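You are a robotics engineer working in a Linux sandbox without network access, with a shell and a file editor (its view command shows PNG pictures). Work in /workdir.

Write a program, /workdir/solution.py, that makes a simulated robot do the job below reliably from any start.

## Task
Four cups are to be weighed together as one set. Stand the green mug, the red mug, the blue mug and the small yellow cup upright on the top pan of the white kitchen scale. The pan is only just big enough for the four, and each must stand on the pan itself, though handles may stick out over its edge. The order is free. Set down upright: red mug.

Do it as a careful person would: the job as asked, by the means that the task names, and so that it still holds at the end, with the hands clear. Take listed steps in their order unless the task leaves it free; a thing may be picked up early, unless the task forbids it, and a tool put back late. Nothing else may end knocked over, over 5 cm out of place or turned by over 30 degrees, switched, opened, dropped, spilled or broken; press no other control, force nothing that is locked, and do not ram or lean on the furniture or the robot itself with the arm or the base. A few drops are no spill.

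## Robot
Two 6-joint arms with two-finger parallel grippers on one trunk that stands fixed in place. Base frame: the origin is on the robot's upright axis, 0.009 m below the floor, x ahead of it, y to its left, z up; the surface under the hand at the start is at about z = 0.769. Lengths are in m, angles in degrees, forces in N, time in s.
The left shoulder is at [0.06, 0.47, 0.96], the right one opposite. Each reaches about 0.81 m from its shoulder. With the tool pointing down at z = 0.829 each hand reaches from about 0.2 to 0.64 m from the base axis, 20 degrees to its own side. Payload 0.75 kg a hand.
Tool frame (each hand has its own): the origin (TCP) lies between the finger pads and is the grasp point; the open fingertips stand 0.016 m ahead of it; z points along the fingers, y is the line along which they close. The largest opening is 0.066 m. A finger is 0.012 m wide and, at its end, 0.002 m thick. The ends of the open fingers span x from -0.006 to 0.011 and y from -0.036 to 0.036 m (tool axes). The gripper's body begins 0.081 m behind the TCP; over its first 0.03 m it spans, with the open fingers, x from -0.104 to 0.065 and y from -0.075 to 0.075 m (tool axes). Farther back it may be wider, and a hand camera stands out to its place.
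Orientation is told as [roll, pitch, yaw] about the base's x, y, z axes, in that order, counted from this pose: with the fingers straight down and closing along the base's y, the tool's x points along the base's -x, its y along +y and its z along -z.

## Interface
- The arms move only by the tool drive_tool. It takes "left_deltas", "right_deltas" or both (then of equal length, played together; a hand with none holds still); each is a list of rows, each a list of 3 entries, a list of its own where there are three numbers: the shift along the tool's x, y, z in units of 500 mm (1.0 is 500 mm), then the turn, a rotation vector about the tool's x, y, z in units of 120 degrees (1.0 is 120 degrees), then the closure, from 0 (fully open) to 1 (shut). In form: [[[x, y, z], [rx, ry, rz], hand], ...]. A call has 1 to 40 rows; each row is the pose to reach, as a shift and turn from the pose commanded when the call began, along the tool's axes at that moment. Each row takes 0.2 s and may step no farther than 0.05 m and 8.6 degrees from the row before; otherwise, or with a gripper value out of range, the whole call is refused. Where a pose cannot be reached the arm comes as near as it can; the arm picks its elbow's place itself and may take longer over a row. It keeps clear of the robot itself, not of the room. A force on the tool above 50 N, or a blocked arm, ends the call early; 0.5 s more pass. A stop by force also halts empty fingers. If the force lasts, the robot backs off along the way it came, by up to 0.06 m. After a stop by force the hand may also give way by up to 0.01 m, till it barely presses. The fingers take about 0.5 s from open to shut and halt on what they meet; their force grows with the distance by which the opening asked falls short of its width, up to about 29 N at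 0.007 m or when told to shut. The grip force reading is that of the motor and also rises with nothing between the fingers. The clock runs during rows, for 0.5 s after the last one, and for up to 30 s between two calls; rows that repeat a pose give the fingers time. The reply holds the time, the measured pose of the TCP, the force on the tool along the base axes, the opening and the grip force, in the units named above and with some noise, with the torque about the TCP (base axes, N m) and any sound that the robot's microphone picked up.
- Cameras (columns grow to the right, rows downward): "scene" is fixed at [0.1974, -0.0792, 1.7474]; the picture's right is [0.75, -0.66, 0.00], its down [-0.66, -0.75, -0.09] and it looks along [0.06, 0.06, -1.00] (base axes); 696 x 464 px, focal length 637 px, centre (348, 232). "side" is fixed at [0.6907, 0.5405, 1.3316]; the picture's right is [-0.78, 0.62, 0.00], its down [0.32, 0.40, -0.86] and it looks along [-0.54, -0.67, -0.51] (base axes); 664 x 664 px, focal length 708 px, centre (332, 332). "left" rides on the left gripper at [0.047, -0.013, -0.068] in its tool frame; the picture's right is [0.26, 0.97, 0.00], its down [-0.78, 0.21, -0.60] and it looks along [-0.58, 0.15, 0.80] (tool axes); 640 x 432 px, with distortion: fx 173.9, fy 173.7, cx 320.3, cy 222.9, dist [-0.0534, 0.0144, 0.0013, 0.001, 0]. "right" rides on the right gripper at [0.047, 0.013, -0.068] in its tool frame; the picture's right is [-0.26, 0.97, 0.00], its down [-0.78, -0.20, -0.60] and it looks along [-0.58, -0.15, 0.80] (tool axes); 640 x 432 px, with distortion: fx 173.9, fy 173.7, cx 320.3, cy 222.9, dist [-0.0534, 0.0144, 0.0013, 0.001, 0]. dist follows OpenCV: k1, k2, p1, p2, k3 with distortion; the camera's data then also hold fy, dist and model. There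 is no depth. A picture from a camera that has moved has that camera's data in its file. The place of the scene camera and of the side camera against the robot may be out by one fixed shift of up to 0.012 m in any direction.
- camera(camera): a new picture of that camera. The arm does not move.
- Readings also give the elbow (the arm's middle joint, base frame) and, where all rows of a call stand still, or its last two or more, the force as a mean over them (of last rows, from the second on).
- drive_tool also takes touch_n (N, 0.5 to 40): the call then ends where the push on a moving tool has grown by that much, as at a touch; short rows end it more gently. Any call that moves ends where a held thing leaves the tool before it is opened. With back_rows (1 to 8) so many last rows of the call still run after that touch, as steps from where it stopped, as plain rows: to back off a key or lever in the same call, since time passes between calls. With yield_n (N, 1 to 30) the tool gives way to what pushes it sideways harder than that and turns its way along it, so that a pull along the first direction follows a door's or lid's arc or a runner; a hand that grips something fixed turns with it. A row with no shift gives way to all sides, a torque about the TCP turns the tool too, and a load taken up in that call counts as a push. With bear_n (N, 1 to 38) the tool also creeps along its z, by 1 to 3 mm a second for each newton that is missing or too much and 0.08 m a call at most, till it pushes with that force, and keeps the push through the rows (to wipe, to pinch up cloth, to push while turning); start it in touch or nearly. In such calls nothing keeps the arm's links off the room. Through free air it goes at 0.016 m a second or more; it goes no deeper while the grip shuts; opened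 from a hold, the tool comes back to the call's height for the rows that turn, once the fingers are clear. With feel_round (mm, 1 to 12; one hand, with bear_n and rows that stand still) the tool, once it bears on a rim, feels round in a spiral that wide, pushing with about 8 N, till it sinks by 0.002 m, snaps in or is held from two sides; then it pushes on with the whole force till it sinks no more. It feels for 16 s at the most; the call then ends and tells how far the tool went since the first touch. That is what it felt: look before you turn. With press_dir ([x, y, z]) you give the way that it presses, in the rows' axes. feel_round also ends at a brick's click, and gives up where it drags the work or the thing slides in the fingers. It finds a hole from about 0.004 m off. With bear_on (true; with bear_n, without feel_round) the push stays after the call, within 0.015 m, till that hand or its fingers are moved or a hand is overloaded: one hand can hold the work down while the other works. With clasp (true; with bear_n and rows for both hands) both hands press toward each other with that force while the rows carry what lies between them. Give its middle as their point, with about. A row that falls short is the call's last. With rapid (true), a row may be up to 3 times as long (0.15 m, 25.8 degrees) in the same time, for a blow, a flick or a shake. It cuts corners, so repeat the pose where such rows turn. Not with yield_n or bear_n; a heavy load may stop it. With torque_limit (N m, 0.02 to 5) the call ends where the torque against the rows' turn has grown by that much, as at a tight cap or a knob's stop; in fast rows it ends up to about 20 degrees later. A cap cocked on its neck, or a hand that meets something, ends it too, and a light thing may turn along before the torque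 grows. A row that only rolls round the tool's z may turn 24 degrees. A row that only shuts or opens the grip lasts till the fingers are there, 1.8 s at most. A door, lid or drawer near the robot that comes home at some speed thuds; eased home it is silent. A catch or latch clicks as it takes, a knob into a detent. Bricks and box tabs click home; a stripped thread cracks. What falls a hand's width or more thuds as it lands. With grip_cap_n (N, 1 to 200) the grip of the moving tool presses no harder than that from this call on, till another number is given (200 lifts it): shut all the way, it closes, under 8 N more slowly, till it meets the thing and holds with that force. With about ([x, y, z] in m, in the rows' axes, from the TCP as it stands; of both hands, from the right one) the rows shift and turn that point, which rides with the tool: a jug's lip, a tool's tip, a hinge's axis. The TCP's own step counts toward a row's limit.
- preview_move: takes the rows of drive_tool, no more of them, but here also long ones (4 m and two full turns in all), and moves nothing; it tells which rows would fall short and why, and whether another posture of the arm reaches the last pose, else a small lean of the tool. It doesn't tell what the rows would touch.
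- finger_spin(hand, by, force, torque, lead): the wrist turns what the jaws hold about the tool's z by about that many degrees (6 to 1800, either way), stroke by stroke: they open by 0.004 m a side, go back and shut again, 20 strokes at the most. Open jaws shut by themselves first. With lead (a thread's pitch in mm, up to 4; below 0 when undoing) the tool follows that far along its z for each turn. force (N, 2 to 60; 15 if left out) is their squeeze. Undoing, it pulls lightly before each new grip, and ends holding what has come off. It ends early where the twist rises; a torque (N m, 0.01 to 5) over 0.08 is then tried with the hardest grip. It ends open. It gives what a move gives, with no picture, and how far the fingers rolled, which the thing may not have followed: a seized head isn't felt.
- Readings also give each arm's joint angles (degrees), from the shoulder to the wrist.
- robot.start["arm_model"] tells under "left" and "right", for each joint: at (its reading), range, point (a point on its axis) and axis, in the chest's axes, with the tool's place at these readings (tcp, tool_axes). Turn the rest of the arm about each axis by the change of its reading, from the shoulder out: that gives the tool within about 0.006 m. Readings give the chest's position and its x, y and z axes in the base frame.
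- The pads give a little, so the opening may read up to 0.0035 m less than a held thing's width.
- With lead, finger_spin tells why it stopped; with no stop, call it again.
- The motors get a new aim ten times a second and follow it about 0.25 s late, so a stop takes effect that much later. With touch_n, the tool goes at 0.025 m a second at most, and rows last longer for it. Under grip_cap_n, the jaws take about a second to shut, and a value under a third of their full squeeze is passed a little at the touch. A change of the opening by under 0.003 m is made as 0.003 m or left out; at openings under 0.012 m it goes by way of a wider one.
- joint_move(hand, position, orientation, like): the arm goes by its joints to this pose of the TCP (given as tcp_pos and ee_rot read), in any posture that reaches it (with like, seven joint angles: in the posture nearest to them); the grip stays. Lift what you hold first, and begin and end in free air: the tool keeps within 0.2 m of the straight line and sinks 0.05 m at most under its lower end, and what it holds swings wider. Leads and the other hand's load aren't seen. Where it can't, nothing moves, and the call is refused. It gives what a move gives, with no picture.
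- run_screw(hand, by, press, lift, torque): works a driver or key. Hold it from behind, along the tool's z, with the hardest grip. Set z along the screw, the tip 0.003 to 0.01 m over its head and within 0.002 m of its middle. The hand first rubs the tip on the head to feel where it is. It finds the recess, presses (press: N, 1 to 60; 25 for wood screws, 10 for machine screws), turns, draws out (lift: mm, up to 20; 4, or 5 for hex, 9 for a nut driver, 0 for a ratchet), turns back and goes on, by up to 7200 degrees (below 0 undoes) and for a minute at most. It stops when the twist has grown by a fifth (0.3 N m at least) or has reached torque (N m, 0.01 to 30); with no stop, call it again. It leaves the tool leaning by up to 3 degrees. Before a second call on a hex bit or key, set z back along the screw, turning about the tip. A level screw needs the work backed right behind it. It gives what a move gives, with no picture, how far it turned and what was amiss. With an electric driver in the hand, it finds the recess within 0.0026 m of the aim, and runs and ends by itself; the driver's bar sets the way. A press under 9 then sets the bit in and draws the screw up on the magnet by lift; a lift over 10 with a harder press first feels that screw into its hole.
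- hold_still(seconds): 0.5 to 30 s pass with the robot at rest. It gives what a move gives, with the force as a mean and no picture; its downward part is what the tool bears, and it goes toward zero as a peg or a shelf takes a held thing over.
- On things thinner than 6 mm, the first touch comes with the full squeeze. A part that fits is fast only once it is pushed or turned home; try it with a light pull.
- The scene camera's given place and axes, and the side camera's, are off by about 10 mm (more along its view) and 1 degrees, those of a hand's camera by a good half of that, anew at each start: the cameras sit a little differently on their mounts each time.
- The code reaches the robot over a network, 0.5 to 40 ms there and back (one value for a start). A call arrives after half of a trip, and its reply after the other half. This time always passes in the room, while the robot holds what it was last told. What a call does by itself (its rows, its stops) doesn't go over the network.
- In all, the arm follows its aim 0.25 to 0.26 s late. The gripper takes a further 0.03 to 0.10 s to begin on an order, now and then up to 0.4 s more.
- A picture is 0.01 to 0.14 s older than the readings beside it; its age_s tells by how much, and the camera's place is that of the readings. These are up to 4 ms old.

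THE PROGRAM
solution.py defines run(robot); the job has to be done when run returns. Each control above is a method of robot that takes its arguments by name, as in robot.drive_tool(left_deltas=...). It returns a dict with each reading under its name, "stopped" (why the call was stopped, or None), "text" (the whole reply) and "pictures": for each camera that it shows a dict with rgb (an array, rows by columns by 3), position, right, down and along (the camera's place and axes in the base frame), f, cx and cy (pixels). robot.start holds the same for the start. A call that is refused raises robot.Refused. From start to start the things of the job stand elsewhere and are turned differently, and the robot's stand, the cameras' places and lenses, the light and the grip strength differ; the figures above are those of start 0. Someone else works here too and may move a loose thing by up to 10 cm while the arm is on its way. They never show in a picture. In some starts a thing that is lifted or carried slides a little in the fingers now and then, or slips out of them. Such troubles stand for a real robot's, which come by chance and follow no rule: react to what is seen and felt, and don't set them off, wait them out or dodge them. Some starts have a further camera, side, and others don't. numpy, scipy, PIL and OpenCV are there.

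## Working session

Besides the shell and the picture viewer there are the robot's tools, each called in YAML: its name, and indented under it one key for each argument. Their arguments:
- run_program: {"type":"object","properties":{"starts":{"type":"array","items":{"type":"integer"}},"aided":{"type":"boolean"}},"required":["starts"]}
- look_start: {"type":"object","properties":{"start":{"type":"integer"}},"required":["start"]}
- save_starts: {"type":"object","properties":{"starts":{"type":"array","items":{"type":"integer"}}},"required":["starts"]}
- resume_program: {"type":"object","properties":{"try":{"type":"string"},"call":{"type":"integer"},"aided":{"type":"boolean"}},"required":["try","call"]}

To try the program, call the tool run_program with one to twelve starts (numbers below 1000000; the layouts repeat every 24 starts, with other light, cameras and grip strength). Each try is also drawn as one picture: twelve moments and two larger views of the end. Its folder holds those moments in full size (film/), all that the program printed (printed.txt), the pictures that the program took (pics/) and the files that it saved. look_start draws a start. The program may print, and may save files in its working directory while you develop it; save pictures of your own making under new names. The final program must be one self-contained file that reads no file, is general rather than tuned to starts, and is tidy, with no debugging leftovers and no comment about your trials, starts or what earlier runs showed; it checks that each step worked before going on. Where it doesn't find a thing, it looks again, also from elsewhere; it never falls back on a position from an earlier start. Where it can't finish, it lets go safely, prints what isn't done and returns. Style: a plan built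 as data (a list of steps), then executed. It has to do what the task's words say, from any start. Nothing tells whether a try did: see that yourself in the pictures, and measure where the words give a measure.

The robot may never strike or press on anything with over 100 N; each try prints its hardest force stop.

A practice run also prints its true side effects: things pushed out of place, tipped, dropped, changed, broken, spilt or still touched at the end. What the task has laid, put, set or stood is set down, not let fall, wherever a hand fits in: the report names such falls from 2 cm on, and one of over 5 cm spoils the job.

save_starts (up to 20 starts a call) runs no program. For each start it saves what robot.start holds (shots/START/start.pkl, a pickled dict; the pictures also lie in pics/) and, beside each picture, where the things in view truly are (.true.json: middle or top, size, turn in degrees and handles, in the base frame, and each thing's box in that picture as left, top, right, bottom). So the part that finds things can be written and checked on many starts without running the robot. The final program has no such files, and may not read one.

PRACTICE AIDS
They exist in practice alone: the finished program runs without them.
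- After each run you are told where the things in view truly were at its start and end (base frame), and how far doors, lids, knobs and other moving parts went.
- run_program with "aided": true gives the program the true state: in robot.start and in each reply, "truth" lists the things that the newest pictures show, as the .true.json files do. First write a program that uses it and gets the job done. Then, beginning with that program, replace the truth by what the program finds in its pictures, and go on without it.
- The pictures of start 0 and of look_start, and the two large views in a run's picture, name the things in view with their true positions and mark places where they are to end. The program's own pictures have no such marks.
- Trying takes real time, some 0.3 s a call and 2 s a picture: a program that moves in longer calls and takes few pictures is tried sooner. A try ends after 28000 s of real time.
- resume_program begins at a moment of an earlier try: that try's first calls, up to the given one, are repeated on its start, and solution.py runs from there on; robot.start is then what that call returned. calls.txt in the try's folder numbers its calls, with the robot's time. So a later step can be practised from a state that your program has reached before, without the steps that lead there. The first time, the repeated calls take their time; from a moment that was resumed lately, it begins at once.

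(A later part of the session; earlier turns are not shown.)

```bash
cd /workdir && wc -l solution.py src/* && cat dev/build.sh && sed -n 1,420p solution.py
```

```text
  1778 solution.py
   116 src/10_geom.py
    46 src/20_kin.py
   192 src/30_shapes.py
    96 src/40_view.py
   259 src/50_world.py
   251 src/60_find.py
   148 src/70_arm.py
   257 src/80_plan.py
   415 src/90_job.py
  3558 total
#!/bin/bash
cd /workdir
if [ "$1" = final ]; then cat src/[0-9]*.py | grep -v '#DBG' > solution.py; else cat src/[0-9]*.py dev/hook.py > solution.py; fi
python3 -c "import ast;ast.parse(open('/workdir/solution.py').read())"; wc -l solution.py
import itertools
from dataclasses import dataclass, replace

import cv2
import numpy as np

DEG = np.pi / 180
HANDS = ("left", "right")


class Trouble(Exception):
    """A step did not work out; the message says why."""


# ----------------------------------------------------------------------------------------------
# Geometry
# ----------------------------------------------------------------------------------------------

def rot_x(a):
    c, s = np.cos(a), np.sin(a)
    return np.array([[1, 0, 0], [0, c, -s], [0, s, c]])


def rot_y(a):
    c, s = np.cos(a), np.sin(a)
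    return np.array([[c, 0, s], [0, 1, 0], [-s, 0, c]])


def rot_z(a):
    c, s = np.cos(a), np.sin(a)
    return np.array([[c, -s, 0], [s, c, 0], [0, 0, 1]])


def rot_of(vector):
    return cv2.Rodrigues(np.array(vector, float))[0]


def vector_of(rot):
    """Rotation vector of a rotation matrix."""
    skew = np.array([rot[2, 1] - rot[1, 2], rot[0, 2] - rot[2, 0], rot[1, 0] - rot[0, 1]]) / 2
    sine, cosine = np.linalg.norm(skew), (np.trace(rot) - 1) / 2
    if cosine < -0.9:
        return cv2.Rodrigues(np.array(rot, float))[0].ravel()
    return skew * np.arctan2(sine, cosine) / max(sine, 1e-12)


def frame(rot=np.eye(3), at=(0, 0, 0)):
    pose = np.eye(4)
    pose[:3, :3], pose[:3, 3] = rot, at
    return pose


def flat_frame(x, y, z, yaw):
    return frame(rot_z(yaw), (x, y, z))


def nudge(six):
    """Pose made of a shift and a rotation vector."""
    return frame(rot_of(six[3:]), six[:3])


def inverse(pose):
    return frame(pose[:3, :3].T, -pose[:3, :3].T @ pose[:3, 3])


def apply(pose, points):
    return np.asarray(points) @ pose[:3, :3].T + pose[:3, 3]


def raised(pose, dz):
    return frame(at=(0, 0, dz)) @ pose


def level_distance(a, b):
    return np.linalg.norm((a - b)[:2, 3])


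def blend(a, b, share):
    turn = vector_of(b[:3, :3] @ a[:3, :3].T)
    return frame(rot_of(share * turn) @ a[:3, :3], a[:3, 3] + share * (b[:3, 3] - a[:3, 3]))


def yaw_of(pose):
    return np.arctan2(pose[1, 0] - pose[0, 1], pose[0, 0] + pose[1, 1])


def tilt_of(pose):
    return np.arccos(np.clip(pose[2, 2], -1, 1))


def wrap(angle):
    return (angle + np.pi) % (2 * np.pi) - np.pi


def unit(v):
    return v / np.maximum(np.linalg.norm(v, axis=-1, keepdims=True), 1e-12)


def box_gap(box, points):
    """How far points lie outside a box that is given by two corners; below zero they are in it."""
    out = np.maximum(box[0] - points, points - box[1])
    return np.linalg.norm(np.maximum(out, 0), axis=-1) + np.minimum(out.max(-1), 0)


def spokes(angles):
    """Level unit vectors at these azimuths."""
    return np.stack([np.cos(angles), np.sin(angles), np.zeros_like(angles)], -1)


def around(count):
    return np.arange(count) * 2 * np.pi / count


UP = np.array([0.0, 0.0, 1.0])
FINGERS_DOWN = np.diag([-1.0, 1.0, -1.0])

# ----------------------------------------------------------------------------------------------
# The arms. Joints are counted as [swing, shoulder, elbow, roll, wrist, spin], alike for both.
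# ----------------------------------------------------------------------------------------------

SHOULDER = {"left": np.array([0.06, 0.47, 0.96]), "right": np.array([0.06, -0.47, 0.96])}
UPPER_ARM, UPPER_ARM_BEND = np.hypot(0.3, 0.06), np.arctan2(0.06, 0.3)
FOREARM, HAND_LENGTH = 0.3, 0.2
JOINT_LOW = np.array([-170, -95, 22, -80, 15, -168]) * DEG
JOINT_HIGH = np.array([170, 66, 160, 80, 121, 168]) * DEG
FULL_OPENING = 0.066


def tool_pose(hand, q):
    rot = rot_z(q[0]) @ rot_y(q[1] + UPPER_ARM_BEND)
    at = SHOULDER[hand] + UPPER_ARM * rot[:, 2]
    rot = rot @ rot_y(q[2] - UPPER_ARM_BEND)
    at = at + FOREARM * rot[:, 2]
    rot = rot @ rot_z(q[3]) @ rot_y(q[4]) @ rot_z(q[5])
    return frame(rot, at + HAND_LENGTH * rot[:, 2])


def joints_for(hand, pose, least_bend=0.0):
    """Joint angles for a tool pose or a stack of them. Out of reach, the arm stretches toward it."""
    wrist = pose[..., :3, 3] - HAND_LENGTH * pose[..., :3, 2] - SHOULDER[hand]
    swing = np.arctan2(wrist[..., 1], wrist[..., 0])
    out = np.hypot(wrist[..., 0], wrist[..., 1])
    span = (wrist ** 2).sum(-1) - UPPER_ARM ** 2 - FOREARM ** 2
    bend = np.arccos(np.clip(span / (2 * UPPER_ARM * FOREARM), -1, np.cos(least_bend)))
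    upper = np.arctan2(out, wrist[..., 2]) - np.arctan2(FOREARM * np.sin(bend), UPPER_ARM + FOREARM * np.cos(bend))
    ahead, aside = spokes(swing), spokes(swing + np.pi / 2)
    sine, cosine = np.sin(upper + bend)[..., None], np.cos(upper + bend)[..., None]
    rot = np.stack([cosine * ahead - sine * UP, aside, sine * ahead + cosine * UP], -2) @ pose[..., :3, :3]
    return np.stack([swing, upper - UPPER_ARM_BEND, bend + UPPER_ARM_BEND,
                     np.arctan2(rot[..., 1, 2], rot[..., 0, 2]), np.arccos(np.clip(rot[..., 2, 2], -1, 1)),
                     np.arctan2(rot[..., 2, 1], -rot[..., 2, 0])], -1)


def joint_room(q):
    """Least distance of any joint from its limits; below zero the pose is out of reach."""
    return np.minimum(q - JOINT_LOW, JOINT_HIGH - q).min(-1)


def read_pose(reply, hand):
    roll, pitch, yaw = np.array(reply[hand + "_ee_rot"]) * DEG
    return frame(rot_z(yaw) @ rot_y(pitch) @ rot_x(roll) @ FINGERS_DOWN, reply[hand + "_tcp_pos"])

# ----------------------------------------------------------------------------------------------
# The shapes of the things and of the hand, each in its own frame
# ----------------------------------------------------------------------------------------------

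@dataclass(frozen=True)
class CupShape:
    height: float
    top_radius: float
    base_radius: float      # of the outer wall, carried on down to the ground
    foot_rounding: float
    wall: float
    lip_level: float        # of the middle of the rounded lip
    is_mug: bool            # mugs have a handle and are white inside
    grip_depth: float       # of the grasp point under the rim
    grip_force: float       # at most
    best_lean: float        # of the hand, so that its camera sees the wall

    def radius_at(self, z):
        return self.base_radius + (self.top_radius - self.base_radius) * z / self.height

    @property
    def taper(self):
        return np.arctan2(self.top_radius - self.base_radius, self.height)


MUG = CupShape(0.095, 0.040, 0.0375, 0.0055, 0.004, 0.0937, True, 0.022, 200, 15 * DEG)
SMALL_CUP = CupShape(0.050, 0.037, 0.0283, 0.005, 0.0015, 0.0495, False, 0.008, 10, 22 * DEG)
CUPS = {"green": MUG, "red": MUG, "blue": MUG, "yellow": SMALL_CUP}
MUGS = {name for name, shape in CUPS.items() if shape.is_mug}
GLAZE_EDGE = (0.0383, 0.0958)       # radius and height of the circle where a mug's white meets its colour
HANDLE = np.array([[0.037 + 0.035 * np.sin(a), 0, 0.054 + 0.029 * np.cos(a)] for a in np.linspace(0.15, 3.0, 11)])
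HANDLE_RADIUS = 0.0065
MIRROR_VIEW = 0.22                  # sine of the angle under which a glossy wall mirrors the table and shows no colour

TABLE_HEIGHT = 0.761                # nominal; the cameras find the true one
MAT_HALF, MAT_CORNER, MAT_TOP = np.array([0.225, 0.300]), 0.012, 0.003
GRID_HALF, GRID_PITCH = np.array([0.200, 0.275]), 0.010
PLATE_HALF, PLATE_CORNER, PLATE_TOP, PLATE_THICKNESS = np.array([0.0847, 0.1097]), 0.0205, 0.021, 0.0044
PAN_MIDDLE = np.array([0.0, 0.018])     # the pan is the plate less its display end
TARE_BUTTON = np.array([0.055, -0.086])
TRUNK = np.array([[-0.23, -0.61, 0.775], [0.19, 0.61, 0.845]])      # the slab that bears the shoulders

# A finger along the tool's z: its edges in x, and its thickness outward from the pad.
FINGER_Z = [-0.100, -0.058, -0.046, -0.038, 0.000, 0.016]
FINGER_X_LOW = [-0.028, -0.028, -0.025, -0.022, -0.011, -0.005]
FINGER_X_HIGH = [0.022, 0.023, 0.023, 0.018, 0.009, 0.005]
FINGER_THICK = [0.025, 0.025, 0.023, 0.020, 0.007, 0.002]
# Two straight edges of a finger that its hand's camera sees against the room.
FINGER_EDGES = np.array([[[-0.0034, 0.0003, 0.012], [-0.0242, 0.006, -0.048]],
                         [[0.0074, 0.0022, 0.012], [0.0165, 0.019, -0.030]]])


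@dataclass
class Contour:
    """Points on an edge of a thing, with the edge's direction and the side that is outside."""
    points: np.ndarray
    along: np.ndarray
    outward: np.ndarray
    kind: str               # the colour map that drops from inside to outside

    def part(self, keep):
        return Contour(self.points[keep], self.along[keep], self.outward[keep], self.kind)


def rounded_rectangle(half, corner, spacing):
    """Points on the outline, and the outward normals there."""
    points, normals = [], []
    for k, signs in enumerate([(1, 1, 0), (-1, 1, 0), (-1, -1, 0), (1, -1, 0)]):
        middle = np.append(half - corner, 0) * signs
        arc = spokes(k * np.pi / 2 + np.arange(0, np.pi / 2, spacing / corner))
        run = np.arange(0, 2 * (half[k % 2] - corner), spacing)[:, None]
        side = spokes(np.array([(k + 1) * np.pi / 2]))
        points += [middle + corner * arc, middle + corner * side + run * np.cross(UP, side)]
        normals += [arc, side + 0 * run]
    return np.vstack(points), np.vstack(normals)


PLATE_OUTLINE = rounded_rectangle(PLATE_HALF, PLATE_CORNER, 0.003)
MAT_OUTLINE = rounded_rectangle(MAT_HALF, MAT_CORNER, 0.008)


def slab_contour(outline, top, thickness, eye, kind):
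    points, normals = outline
    facing = ((eye - points) * normals).sum(1) > 0
    return Contour(points + np.outer(top - thickness * facing, UP), np.cross(UP, normals), normals, kind)


def grid_contour():
    """The lines printed on the mat, one point between each two crossings."""
    points, along = [], []
    for axis in (0, 1):
        lines = [np.arange(-h, h + 1e-6, GRID_PITCH) for h in GRID_HALF]
        lines[axis] = lines[axis][:-1] + GRID_PITCH / 2
        points.append(np.array([(x, y, MAT_TOP) for x in lines[0] for y in lines[1]]))
        along.append(np.tile(np.eye(3)[axis], (len(points[-1]), 1)))
    return Contour(np.vstack(points), np.vstack(along), np.cross(np.vstack(along), UP), "grid")


GRID = grid_contour()


def ring_contour(radial, radius, height, rounding, eye, kind):
    """The outer outline of a ring with a round section, at these azimuths."""
    core, tangent = radius * radial + height * UP, np.cross(UP, radial)
    out = unit(np.cross(tangent, core - eye))
    out *= np.sign((out * radial).sum(1))[:, None]
    return Contour(core + rounding * out, tangent, out, kind)


def cup_contours(name, eye):
    """The outline of a cup as seen from the eye, and a mug's white rim."""
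    shape, radial = CUPS[name], spokes(around(90))
    normal = radial * np.cos(shape.taper) - UP * np.sin(shape.taper)
    frontal = (unit(eye - shape.radius_at(shape.height / 2) * radial - shape.height / 2 * UP) * normal).sum(1)
    mirrors = frontal.max() < MIRROR_VIEW and np.linalg.norm(eye - shape.height * UP) < 0.2
    facing = (frontal > 0) & (not mirrors)
    lip = ring_contour(radial, shape.top_radius - shape.wall / 2, shape.lip_level, shape.wall / 2, eye, name)
    contours = [ring_contour(radial[facing], shape.radius_at(shape.foot_rounding) - shape.foot_rounding,
                             shape.foot_rounding, shape.foot_rounding, eye, name)]
    lip_shows = ~facing
    if shape.is_mug:
        glaze = ring_contour(radial, *GLAZE_EDGE, 0.0, eye, "white")
        lip_shows &= ((lip.points - glaze.points) * lip.outward).sum(1) > 0.011 * np.linalg.norm(lip.points - eye, axis=1)
        contours.append(glaze)
    contours.append(lip.part(lip_shows))
    grazing = shape.radius_at(eye[2]) / max(np.hypot(*eye[:2]), 1e-9)
    if grazing < 0.97 and not mirrors:
        z = np.arange(shape.foot_rounding + 0.002, shape.height - 0.003, 0.004)[:, None]
        for side in (-1, 1):
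            out = spokes(np.arctan2(eye[1], eye[0]) + side * np.arccos(grazing))
            contours.append(Contour(shape.radius_at(z) * out + z * UP, UP + np.tan(shape.taper) * out + 0 * z,
                                    out + 0 * z, name))
    return contours


def finger_contours(opening):
    contours, shares = [], np.linspace(0, 1, 20)[:, None]
    for side, ((start, end), x_out) in itertools.product((-1, 1), zip(FINGER_EDGES, (-1, 1))):
        mirror = np.array([1, side, 1])
        points = (start + shares * (end - start) + [0, opening / 2, 0]) * mirror
        contours.append(Contour(points, unit(end - start) * mirror + 0 * shares,
                                np.array([x_out, x_out, 0]) * mirror + 0 * shares, "dark"))
    return contours


def behind_body(shape, eye, points, margin):
    """Which points a cup's body hides from the eye."""
    ray = points - eye
    climb = np.where(np.abs(ray[:, 2]) < 1e-9, 1e-9, ray[:, 2])
    ends = np.sort([(0 - eye[2]) / climb, (shape.height + margin - eye[2]) / climb], 0)
    first, last = np.maximum(ends[0], 0), np.minimum(ends[1], 1)
    nearest = np.clip(-(ray[:, :2] @ eye[:2]) / np.maximum((ray[:, :2] ** 2).sum(1), 1e-12), first, last)
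    hidden = np.zeros(len(points), bool)
    for share in (first, nearest, last):
        at = eye + share[:, None] * ray
        hidden |= np.hypot(at[:, 0], at[:, 1]) < shape.radius_at(at[:, 2]) + margin
    return hidden & (first < last)


def behind_handle(eye, points, margin, reach=1.0):
    """Which points the handle hides; with reach over 1, also those that have it close behind them."""
    ray, to_bar = points - eye, HANDLE - eye
    shares = np.clip(ray @ to_bar.T / (ray ** 2).sum(1)[:, None], 0, reach)
    gaps = np.linalg.norm(shares[..., None] * ray[:, None] - to_bar, axis=-1)
    return gaps.min(1) < HANDLE_RADIUS + margin


def crossings(eye, points, level):
    """Where the lines of sight down to these points pass this level."""
    share = np.clip((level - eye[2]) / np.minimum(points[:, 2] - eye[2], -1e-9), 0, 1)
    return eye + share[:, None] * (points - eye)


def behind_plate(eye, points, margin):
    covered = (np.abs(crossings(eye, points, PLATE_TOP)[:, :2]) < PLATE_HALF + margin).all(1)
    return (points[:, 2] < PLATE_TOP - 0.01) & (covered | (np.abs(points[:, :2]) < PLATE_HALF).all(1))


def behind_trunk(eye, points):
    return box_gap(TRUNK[:, :2], crossings(eye, points, TRUNK[1, 2])[:, :2]) < -0.005


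def behind_fingers(opening, eye, points, margin):
    ray = points - eye
    length = np.linalg.norm(ray, axis=1, keepdims=True)
    depth = np.minimum(np.arange(0.02, 0.125, 0.003), length)
    x, y, z = np.moveaxis(eye + (depth / length)[..., None] * ray[:, None], -1, 0)
    out = np.abs(y) - opening / 2
    return ((z < FINGER_Z[-1] + margin) & (out > -margin) & (out < np.interp(z, FINGER_Z, FINGER_THICK) + margin)
            & (x > np.interp(z, FINGER_Z, FINGER_X_LOW) - margin)
            & (x < np.interp(z, FINGER_Z, FINGER_X_HIGH) + margin)).any(1)

# ----------------------------------------------------------------------------------------------
# Pictures
# ----------------------------------------------------------------------------------------------

# The drop of a colour map across an edge that leaves no doubt.
CLEAR_DROP = {"red": 0.3, "green": 0.15, "blue": 0.17, "yellow": 0.18, "mat": 0.25, "white": 0.45, "dark": 0.5}
# An edge's quality: over the first it shows the right colour; over the second it only helps a fit and proves nothing.
CLEAR_EDGE, FAINT_EDGE = 0.25, 0.1


def white_balanced(rgb):
    """The picture less the colour cast that its nearly grey parts show."""
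    levels = np.log(cv2.GaussianBlur(rgb, (0, 0), 1.5)[::3, ::3].reshape(-1, 3) + 14)
    grey = levels[(np.ptp(levels, axis=1) < 0.2) & (levels.min(1) > np.log(70)) & (levels.max(1) < np.log(260))]
    return rgb * np.exp(np.median(grey[:, 1:2] - grey, 0)) if len(grey) > 100 else rgb


def colour_maps(rgb):
    """How much each colour shows. They rest on ratios of the channels, so light and shade matter little.
    A mug's edge mirrors the table and is only tinged with its colour, so the mugs' maps go on below zero."""
    r, g, b = np.moveaxis(np.log(cv2.GaussianBlur(white_balanced(rgb), (0, 0), 0.7) + 14), -1, 0)
    high, low = np.maximum(np.maximum(r, g), b), np.minimum(np.minimum(r, g), b)
    return {"red": np.maximum(r - g - 0.7 * np.maximum(g - b, 0) - 0.08, -0.1),
            "green": np.maximum(np.minimum(g - r + 0.5 * np.minimum(g - b, 0.4), g - b - 0.15 * (g - r)) - 0.03, -0.1),
            "blue": np.maximum(b - g - 0.5 * np.maximum(r - g, 0), -0.15),
            "yellow": np.maximum(g - b - np.maximum(0.5 * (r - g), 1.5 * (g - r)), 0),
            "mat": np.maximum(g - r - 1.3 * np.abs(g - b - 0.03), 0),
            "white": 2 * low - high, "dark": -high}


def camera_pose(picture):
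    u, _, v = np.linalg.svd(np.array([picture["right"], picture["down"], picture["along"]]).T)
    return frame(u @ v, picture["position"])


class View:
    """A picture with its lens, its camera's place as told, and maps of how much each colour shows."""

    def __init__(self, camera, picture, opening=FULL_OPENING):
        self.camera, self.opening = camera, opening
        self.told_pose = camera_pose(picture)
        self.focal = np.array([picture["f"], picture.get("fy", picture["f"])])
        self.centre = np.array([picture["cx"], picture["cy"]]) - 0.5
        self.lens = picture.get("dist", np.zeros(5))
        self.rgb = np.asarray(picture["rgb"], np.float32)
        self.size = np.array(self.rgb.shape[1::-1])
        self.maps = colour_maps(self.rgb)

    def pixels(self, points):
        """Where points, given in the camera's frame, fall in the picture."""
        depth = np.maximum(points[..., 2], 1e-3)
        x, y = np.clip(points[..., 0] / depth, -4, 4), np.clip(points[..., 1] / depth, -4, 4)
        k1, k2, p1, p2, k3 = self.lens
        r2 = x * x + y * y
        bulge = 1 + r2 * (k1 + r2 * (k2 + r2 * k3))
        return np.stack([x * bulge + 2 * p1 * x * y + p2 * (r2 + 2 * x * x),
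                         y * bulge + 2 * p2 * x * y + p1 * (r2 + 2 * y * y)], -1) * self.focal + self.centre

    def holds(self, pixels, border=4):
        return ((pixels > border) & (pixels < self.size - 1 - border)).all(-1)

    @staticmethod
    def sample(image, pixels):
        """The image's values at a two-dimensional array of pixels."""
        return cv2.remap(image, pixels.astype(np.float32), None, cv2.INTER_LINEAR, borderMode=cv2.BORDER_REPLICATE)
```

```bash
cd /workdir && sed -n 420,800p solution.py
```

```text
    def profiles(self, image, pixels, normals, offsets, width):
        """The image across each edge point, averaged over a short stretch of the edge."""
        lines = pixels[:, None] + offsets[:, None] * normals[:, None]
        sideways = (normals[:, ::-1] * (1, -1) * np.reshape(width, (-1, 1)))[:, None]
        return sum(self.sample(image, lines + k * sideways) for k in (-1, -0.5, 0, 0.5, 1)) / 5

    def find_edges(self, kind, pixels, normals, reach, cell):
        """Along each normal, within its reach, the offset of the best edge of this kind and its quality (0 to 1)."""
        steps = int(2 * reach.max()) + 8
        offsets = np.arange(-steps, steps + 1) / 2
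        if kind == "grid":
            colour = self.profiles(self.rgb, pixels, normals, offsets, 0.3 * cell).mean(2)
            mat = self.profiles(self.maps["mat"], pixels, normals, offsets, 0.3 * cell)
            colour = np.log(cv2.GaussianBlur(colour, (5, 1), 1.0) + 15)
            sharp = colour - (np.roll(colour, 5, 1) + np.roll(colour, -5, 1)) / 2
            quality = np.clip(sharp / 0.1, 0, 1) * (np.minimum(np.roll(mat, 5, 1), np.roll(mat, -5, 1)) > 0.15)
        else:
            colour = self.profiles(self.rgb, pixels, normals, offsets, 1.5)
            level = self.profiles(self.maps[kind], pixels, normals, offsets, 1.5)
            sharp = np.linalg.norm(np.roll(colour, 2, 1) - np.roll(colour, -2, 1), axis=2)
            inside = np.max([np.roll(level, k, 1) for k in (2, 4, 6)], 0)
            outside = np.minimum(np.roll(level, -4, 1), np.roll(level, -2, 1))
            least = CLEAR_EDGE * (kind in CUPS) * (reach[:, None] < 5)
            quality = np.clip((inside - outside) / CLEAR_DROP[kind], least, 1) * sharp / (sharp + 12)
        before, after = np.roll(sharp, 1, 1), np.roll(sharp, -1, 1)
        quality = quality * ((sharp >= before) & (sharp > after) & (np.abs(offsets) <= reach[:, None]))
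        at = np.arange(len(pixels)), np.argmax(quality * (1 - 0.3 * (offsets / reach[:, None]) ** 2), 1)
        bend = np.minimum(before[at] - 2 * sharp[at] + after[at], -1e-6)
        return offsets[at[1]] + np.clip((before[at] - after[at]) / bend, -1, 1) / 4, quality[at]

# ----------------------------------------------------------------------------------------------
# What is known: one Gaussian belief over the places of the things and the errors of the robot's
# joints and cameras. Each picture refines it by laying the things' outlines on its edges.
# ----------------------------------------------------------------------------------------------

SCENE_CAMERA_DOUBT = [0.012] * 3 + [1.0 * DEG] * 3
MOUNT_DOUBT = [0.004, 0.004, 0.010] + [0.6 * DEG] * 3
JOINT_DOUBT = np.array([1.5, 1.5, 1.5, 2.5, 2.5, 2.5]) * DEG
JOINT_PLAY = np.array([0.5, 0.3, 0.3, 0.8, 0.8, 1.0]) * DEG
NUDGE_DOUBT = [0.008, 0.008, 3 * DEG]
GRIP_DOUBT = np.array([0.0015, 0.001, 0.0015, 1.5 * DEG, 2 * DEG, 1.5 * DEG])       # how a cup settles in the fingers
TWIST_DOUBT = 8 * DEG   # how far the closing fingers turn a cup round the grasp point
SLIDE_DOUBT = np.array([0.006, 0.002, 0.012, 8 * DEG, 10 * DEG, 8 * DEG])
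THINGS = ("scale", "mat", *CUPS)
EDGE_NOISE = 1.2        # pixels; generous, as neighbouring points err alike
SHAPE_ERROR = 0.0004    # how far a true edge may lie from that of the shape
# Rounds of a fit: the share of the prior doubt still searched, the least reach in pixels, whether the grid counts.
FIT_ROUNDS = ((1, 6, False), (0.6, 6, False), (0.3, 5, False), (0.1, 4, False), (0, 3, False), (0, 3, True), (0, 3, True))
BLOCKS = {"table": 1, "mat": 3, "scale": 3, **{name: 3 for name in CUPS}, "held": 6, "scene": 6, "bloom": 1,
          **{hand + part: 6 for hand in HANDS for part in (" joints", " mount")}}
SPAN = {name: slice(end - size, end) for (name, size), end in zip(BLOCKS.items(), np.cumsum(list(BLOCKS.values())))}


@dataclass
class Hold:
    """A cup in a hand, and its pose in the tool's frame as the grasp was meant."""
    cup: str
    hand: str
    pose: np.ndarray


@dataclass
class Support:
    """How many points of a thing's outline a picture should show, and how many of them lie on an edge."""
    expected: int = 0
    matched: int = 0

    @property
    def share(self):
        return self.matched / max(self.expected, 1)

    @property
    def confirms(self):
        return self.matched >= max(25, 0.45 * self.expected)

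    @property
    def contradicts(self):
        return self.expected >= 15 and self.matched < 0.45 * self.expected


class World:
    def __init__(self, start):
        size = sum(BLOCKS.values())
        self.state, self.spread = np.zeros(size), np.eye(size) * 1e-12
        self.found = set()
        self.missing = set()        # things that the latest picture did not show where it should have
        self.handle_unseen = set()  # mugs whose handle has not shown since they were found
        self.hold = None
        self.ground = {name: 0.0 for name in CUPS}      # height over the table of what each cup stands on
        self.told_mount, self.read_joints = {}, {}
        self.reset("table", [TABLE_HEIGHT], 0.012)
        self.reset("scene", 0, SCENE_CAMERA_DOUBT)
        for hand in HANDS:
            self.reset(hand + " joints", 0, JOINT_DOUBT)
            self.reset(hand + " mount", 0, MOUNT_DOUBT)
            self.told_mount[hand] = inverse(read_pose(start, hand)) @ camera_pose(start["pictures"][hand])
            self.read_joints[hand] = joints_for(hand, read_pose(start, hand))

    def __getitem__(self, name):
        return self.state[SPAN[name]]

    def save(self):
        return self.state.copy(), self.spread.copy(), set(self.found), dict(self.ground)

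    def restore(self, saved):
        self.state, self.spread, self.found, self.ground = (part.copy() for part in saved)

    def reset(self, name, value, doubt):
        self.state[SPAN[name]] = value
        self.spread[SPAN[name], :] = self.spread[:, SPAN[name]] = 0
        self.loosen(name, doubt)

    def loosen(self, name, doubt):
        self.spread[SPAN[name], SPAN[name]] += np.eye(BLOCKS[name]) * np.square(doubt)

    def let_time_pass(self):
        """Between two pictures anything may have shifted a hair."""
        for name in self.found:
            self.loosen(name, [0.0003, 0.0003, 0.1 * DEG] if name in CUPS else [0.0001, 0.0001, 0.02 * DEG])
        self.loosen("scene", 0.01 * np.array(SCENE_CAMERA_DOUBT))
        for hand in HANDS:
            self.loosen(hand + " mount", 0.03 * np.array(MOUNT_DOUBT))
            self.loosen(hand + " joints", 0.1 * JOINT_PLAY)
        if self.hold:
            self.loosen("held", (0.6 if CUPS[self.hold.cup].is_mug else 0.3) * GRIP_DOUBT)

    def holds(self, name):
        return self.hold is not None and self.hold.cup == name

    def take_hold(self, cup, hand):
        self.hold = Hold(cup, hand, inverse(self.tool(hand)) @ self.pose(cup))
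        self.reset("held", 0, GRIP_DOUBT)
        twist = np.append(np.zeros(3), TWIST_DOUBT * UP @ self.tool(hand)[:3, :3])
        self.spread[SPAN["held"], SPAN["held"]] += np.outer(twist, twist)

    def let_go(self, doubt):
        cup, pose = self.hold.cup, self.pose(self.hold.cup)
        self.hold, self.ground[cup] = None, self.ground_at(pose[:2, 3])
        self.reset(cup, [*pose[:2, 3], yaw_of(pose)], [doubt, doubt, 3 * DEG])

    def arm_moved(self, hand, joints):
        """Takes a new reading; play and sag make the joints' errors drift with the way gone."""
        way = np.abs(joints - self.read_joints[hand])
        self.loosen(hand + " joints", np.hypot(np.minimum(way, JOINT_PLAY), 0.01 * way))
        self.read_joints[hand] = joints

    # Poses, by the belief or by a trial state

    def tool(self, hand, state=None):
        state = self.state if state is None else state
        return tool_pose(hand, self.read_joints[hand] + state[SPAN[hand + " joints"]])

    def pose(self, name, state=None):
        """Pose of a thing or a hand. The mat's and the scale's frames lie on the table, a cup's in its base."""
        state = self.state if state is None else state
        if name in HANDS:
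            return self.tool(name, state)
        if self.holds(name):
            return self.tool(self.hold.hand, state) @ nudge(state[SPAN["held"]]) @ self.hold.pose
        x, y, yaw = state[SPAN[name]]
        return flat_frame(x, y, state[SPAN["table"]][0] + self.ground.get(name, 0), yaw)

    def mount(self, hand, state=None):
        """Pose of a hand's camera in the tool's frame."""
        state = self.state if state is None else state
        return self.told_mount[hand] @ nudge(state[SPAN[hand + " mount"]])

    def eye(self, view, state=None):
        """True pose of the view's camera."""
        state = self.state if state is None else state
        if view.camera in HANDS:
            return self.tool(view.camera, state) @ self.mount(view.camera, state)
        return view.told_pose @ nudge(state[SPAN["scene"]])

    def ground_at(self, xy):
        for name, half, top in (("scale", PLATE_HALF, PLATE_TOP), ("mat", MAT_HALF + 0.02, MAT_TOP)):
            if name in self.found and (np.abs(apply(inverse(self.pose(name)), [*xy, 0])[:2]) < half).all():
                return top
        return 0.0

    # Laying outlines on a picture

    def hidden(self, view, points, owner=None, margin=0.003):
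        """Which points (base frame) the cups, the scale, the trunk or the fingers hide from the view's camera."""
        eye = self.eye(view)[:3, 3]
        hidden = behind_trunk(eye, points)
        for name in self.found - {"mat"} | {view.camera} & set(HANDS):
            back = inverse(self.pose(name))
            own_eye, own_points = apply(back, eye), apply(back, points)
            if name in HANDS:
                hidden |= behind_fingers(view.opening, own_eye, own_points, margin)
            elif name == "scale":
                hidden |= behind_plate(own_eye, own_points, margin)
            else:
                if name != owner:
                    hidden |= behind_body(CUPS[name], own_eye, own_points, margin)
                if CUPS[name].is_mug:
                    hidden |= behind_handle(own_eye, own_points, margin, 1.6 if name == owner else 1.0)
        return hidden

    def outlines(self, view, names, with_grid):
        """The contours that the view should show, as pairs of a thing's name and a contour."""
        camera = self.eye(view)
        for name in sorted(names):
            pose = self.pose(name)
            eye = apply(inverse(pose), camera[:3, 3])
            if name == "scale":
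                contours = [slab_contour(PLATE_OUTLINE, PLATE_TOP, PLATE_THICKNESS, eye, "white")]
            elif name == "mat":
                contours = [slab_contour(MAT_OUTLINE, MAT_TOP, MAT_TOP, eye, "mat")] + [GRID] * with_grid
            else:
                contours = cup_contours(name, eye)
            for contour in contours:
                keep = np.flatnonzero(view.holds(view.pixels(apply(inverse(camera) @ pose, contour.points))))
                if contour is GRID:
                    keep = keep[np.argsort(np.linalg.norm(contour.points[keep] - eye, axis=1))[:1800:3]]
                keep = keep[~self.hidden(view, apply(pose, contour.points[keep]), name)]
                if len(keep):
                    yield name, contour.part(keep)
        if view.camera in HANDS and view.opening > 0.05:
            for contour in finger_contours(view.opening):
                yield view.camera, contour

    def seen_poses(self, view, state):
        back = inverse(self.eye(view, state))
        return {name: back @ self.pose(name, state) for name in self.found | {view.camera} & set(HANDS)}

    def match(self, view, names, spread, least_reach, with_grid):
        """Finds the edges near the outlines. Gives, per point, the offset in pixels, how that depends on
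        the state, the edge's quality, the reach searched, the shape's error in pixels and the thing's name."""
        poses = self.seen_poses(view, self.state)
        trials = [self.seen_poses(view, self.state + 1e-6 * step) for step in np.eye(len(self.state))]
        slopes = {name: np.array([trial[name] - pose for trial in trials]) / 1e-6 for name, pose in poses.items()}
        rows = []
        for name, contour in self.outlines(view, names, with_grid):
            pose = poses[name]
            points = apply(pose, contour.points)
            pixels = view.pixels(points)
            lens = np.stack([view.pixels(points + 1e-6 * axis) - pixels for axis in np.eye(3)], -1) / 1e-6
            along, outward = (np.einsum("nij,nj->ni", lens, v @ pose[:3, :3].T) for v in (contour.along, contour.outward))
            normals = unit(along[:, ::-1] * (1, -1))
            across = (normals * outward).sum(1)
            normals *= np.where(across < 0, -1, 1)[:, None]
            pull = np.einsum("ni,nij->nj", normals, lens)
            slope = np.einsum("ni,kij,nj->nk", pull, slopes[name][:, :3], np.c_[contour.points, np.ones(len(pull))],
                              optimize=True)
            slope[:, SPAN["bloom"]] = {"white": 1, "dark": -1}.get(contour.kind, 0)
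            slack = SHAPE_ERROR * np.linalg.norm(pull, axis=1) * (name in CUPS)
            reach = np.clip(3 * np.sqrt(((slope @ spread) * slope).sum(1)), np.hypot(least_reach, slack), 40)
            pixels = pixels + normals * (slope[:, SPAN["bloom"]] * self["bloom"])
            keep = view.holds(pixels)
            if contour.kind == "grid":
                reach = np.minimum(reach, 0.4 * GRID_PITCH * np.abs(across))
                keep &= GRID_PITCH * np.abs(across) > 6
            if keep.any():
                cell = GRID_PITCH * np.linalg.norm(along[keep], axis=1)
                offset, quality = view.find_edges(contour.kind, pixels[keep], normals[keep], reach[keep], cell)
                rows.append((offset, slope[keep], quality, reach[keep], slack[keep], np.full(keep.sum(), name)))
        return [np.concatenate(part) for part in zip(*rows)]

    def refine(self, view, names, first_step=0):
        """Updates the belief by the outlines of these things. Gives the support of each in the picture."""
        self.reset("bloom", 0, 0.4)
        prior, stiffness = self.state, np.linalg.inv(self.spread)
        self.state, spread = prior + first_step, 0 * self.spread
        for share, least_reach, with_grid in FIT_ROUNDS:
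            matches = self.match(view, names, share ** 2 * self.spread + spread, least_reach, with_grid)
            if not matches:
                self.state = prior
                return {}
            offset, slope, quality, reach, slack, owners = matches
            step = np.zeros_like(prior)
            for tolerance in (0.7, 0.5, 0.35, 0.25, 0.2, 0.2):
                miss = offset - slope @ step
                weight = (quality > FAINT_EDGE) * quality / (1 + (miss / (tolerance * reach + 0.2 + 0.2 * slack)) ** 2) ** 2
                weight /= EDGE_NOISE ** 2 + (0.1 * reach) ** 2 + (0.5 * slack) ** 2
                information = stiffness + slope.T @ (weight[:, None] * slope)
                step = np.linalg.solve(information, slope.T @ (weight * offset) + stiffness @ (prior - self.state))
            self.state = self.state + step
            spread = np.linalg.inv(information)
        self.spread = (spread + spread.T) / 2
        on_edge = np.abs(offset - slope @ step) < np.hypot(1.6, slack)
        matched = on_edge & (quality > CLEAR_EDGE)
        counts = matched | ~(on_edge & (quality > FAINT_EDGE))
        return {name: Support(int(counts[owners == name].sum()), int(matched[owners == name].sum()))
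                for name in set(owners.tolist())}

# ----------------------------------------------------------------------------------------------
# Finding things whose place is not known, or no longer
# ----------------------------------------------------------------------------------------------

SURE_FIND = {"mat": 0.25, "scale": 0.45, **{name: 0.5 for name in CUPS}}     # least score of a find
CLEAR_HANDLE = 0.35                                                          # least score of a handle
SEARCH_RADIUS = 0.6                                                          # around the point looked at
# How many points of its outline, and what share of those in view, have to fit before a thing gets a new place.
PROOF = {"mat": (40, 0.55), "scale": (80, 0.8), **{name: (40, 0.62) for name in CUPS}}


class Overhead:
    """A colour map of a view, redrawn as seen from straight above for things at one height."""

    def __init__(self, world, view, kind, height, cell):
        self.cell, self.clear_drop = cell, min(CLEAR_DROP[kind], 0.25)
        camera = world.eye(view)
        self.eye = camera[:3, 3] - height * UP
        radius = np.clip(0.1 + 1.5 * self.eye[2], 0.1, SEARCH_RADIUS)
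        self.corner = camera[:2, 3] + self.eye[2] / max(-camera[2, 2], 0.7) * camera[:2, 2] - radius
        steps = np.arange(0, 2 * radius, cell)
        self.places = self.corner + np.stack(np.meshgrid(steps, steps), -1)
        pixels = view.pixels(apply(inverse(camera), np.dstack([self.places, np.full(self.places.shape[:2], height)])))
        self.image = np.where(view.holds(pixels, 1), view.sample(view.maps[kind], pixels), np.float32(np.nan))

    def level(self, points):
        return View.sample(self.image, (points - self.corner) / self.cell) / self.clear_drop

    def drop(self, inside, outside):
        """How clearly (0 to 1) the map drops from these points to those."""
        return np.nan_to_num(np.clip(self.level(inside) - self.level(outside), 0, 1))


def peaks(scores, count):
    """Indices of the highest local maxima of an array."""
    tops = np.argwhere(scores >= cv2.dilate(scores, np.ones((9, 9), np.uint8)))
    return [tuple(top) for top in tops[np.argsort(-scores[tuple(tops.T)])[:count]]]


def shown(world, view, kind, points):
    """How clearly (0 to 1) a colour shows at a two-dimensional array of points in the base frame."""
    pixels = view.pixels(apply(inverse(world.eye(view)), points))
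    return np.clip(view.sample(view.maps[kind], pixels) / CLEAR_DROP[kind], 0, 1) * view.holds(pixels, 1)


def find_handle(world, view, name, base):
    """The azimuth of the handle of a mug that stands at this point, and how clearly (0 to 1) it shows."""
    eye = world.eye(view)[:3, 3] - base
    yaws = around(120)
    bars = np.array([HANDLE @ rot_z(yaw).T for yaw in yaws])
    across = 0.012 * unit(np.cross(np.gradient(bars, axis=1), bars - eye))
    free = ~behind_body(MUG, eye, (eye + 3 * (bars - eye)).reshape(-1, 3), 0.003).reshape(len(yaws), -1)
    middle, left, right = (shown(world, view, name, base + bars + side * across) for side in (0, 1, -1))
    scores = ((1.5 * middle - 0.4 * (left + right) - 0.5) * free).sum(1) / np.maximum(free.sum(1), 4)
    scores = sum((3 - abs(k)) * np.roll(scores, k) for k in range(-2, 3)) / 9
    return yaws[np.argmax(scores)], max(scores.max(), 0)


def wall_colour(world, view, name, base):
    """How clearly (0 to 1) a colour shows on the side that a mug at this point turns to the camera."""
    eye = world.eye(view)[:3, 3] - base
    radial = spokes(np.arctan2(eye[1], eye[0]) + np.linspace(-1, 1, 11))
    wall = np.array([base + (MUG.radius_at(z) + 0.001) * radial + z * UP for z in (0.02, 0.05, 0.08)])
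    return shown(world, view, name, wall).max(0).mean()


def find_rims(world, view, shape, kind, level):
    """The likeliest places of a round vessel that stands at this height, as pairs of score and base point."""
    plan = Overhead(world, view, kind, level + shape.height, 0.0022)
    places = plan.places
    shrink = shape.height / (max(plan.eye[2], 0.02) + shape.height)
    to_foot, foot_radius = shrink * (plan.eye[:2] - places), (1 - shrink) * shape.base_radius
    scores = np.zeros(places.shape[:2], np.float32)
    for normal in spokes(around(20))[:, :2]:
        outline = places + (shape.top_radius - shape.wall / 2) * normal
        if kind != "white":
            foot_shows = (to_foot @ normal + foot_radius > shape.top_radius)[..., None]
            outline = np.where(foot_shows, places + to_foot + foot_radius * normal, outline)
        scores += np.max([plan.drop(outline - gap * normal, outline + 0.0028 * normal) for gap in (0.001, 0.003)], 0) / 20
    return [(scores[peak], np.append(places[peak], level)) for peak in peaks(scores, 30)]


def find_cup(world, view, name, ground):
    """The best place for a cup on ground of this height, as score and [x, y, yaw]."""
    shape, finds = CUPS[name], []
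    for score, base in find_rims(world, view, shape, "white" if shape.is_mug else name, world["table"][0] + ground):
        yaw = 0.0
        if shape.is_mug:
            inside = base + 0.025 * spokes(around(12))[None] + shape.height * UP
            score *= 1 - shown(world, view, "mat", inside).mean()
            handles = {mug: find_handle(world, view, mug, base) for mug in MUGS}
            colours = {mug: wall_colour(world, view, mug, base) + handles[mug][1] for mug in handles}
            score *= min(1, colours[name] / 0.6) * (colours[name] == max(colours.values()))
```

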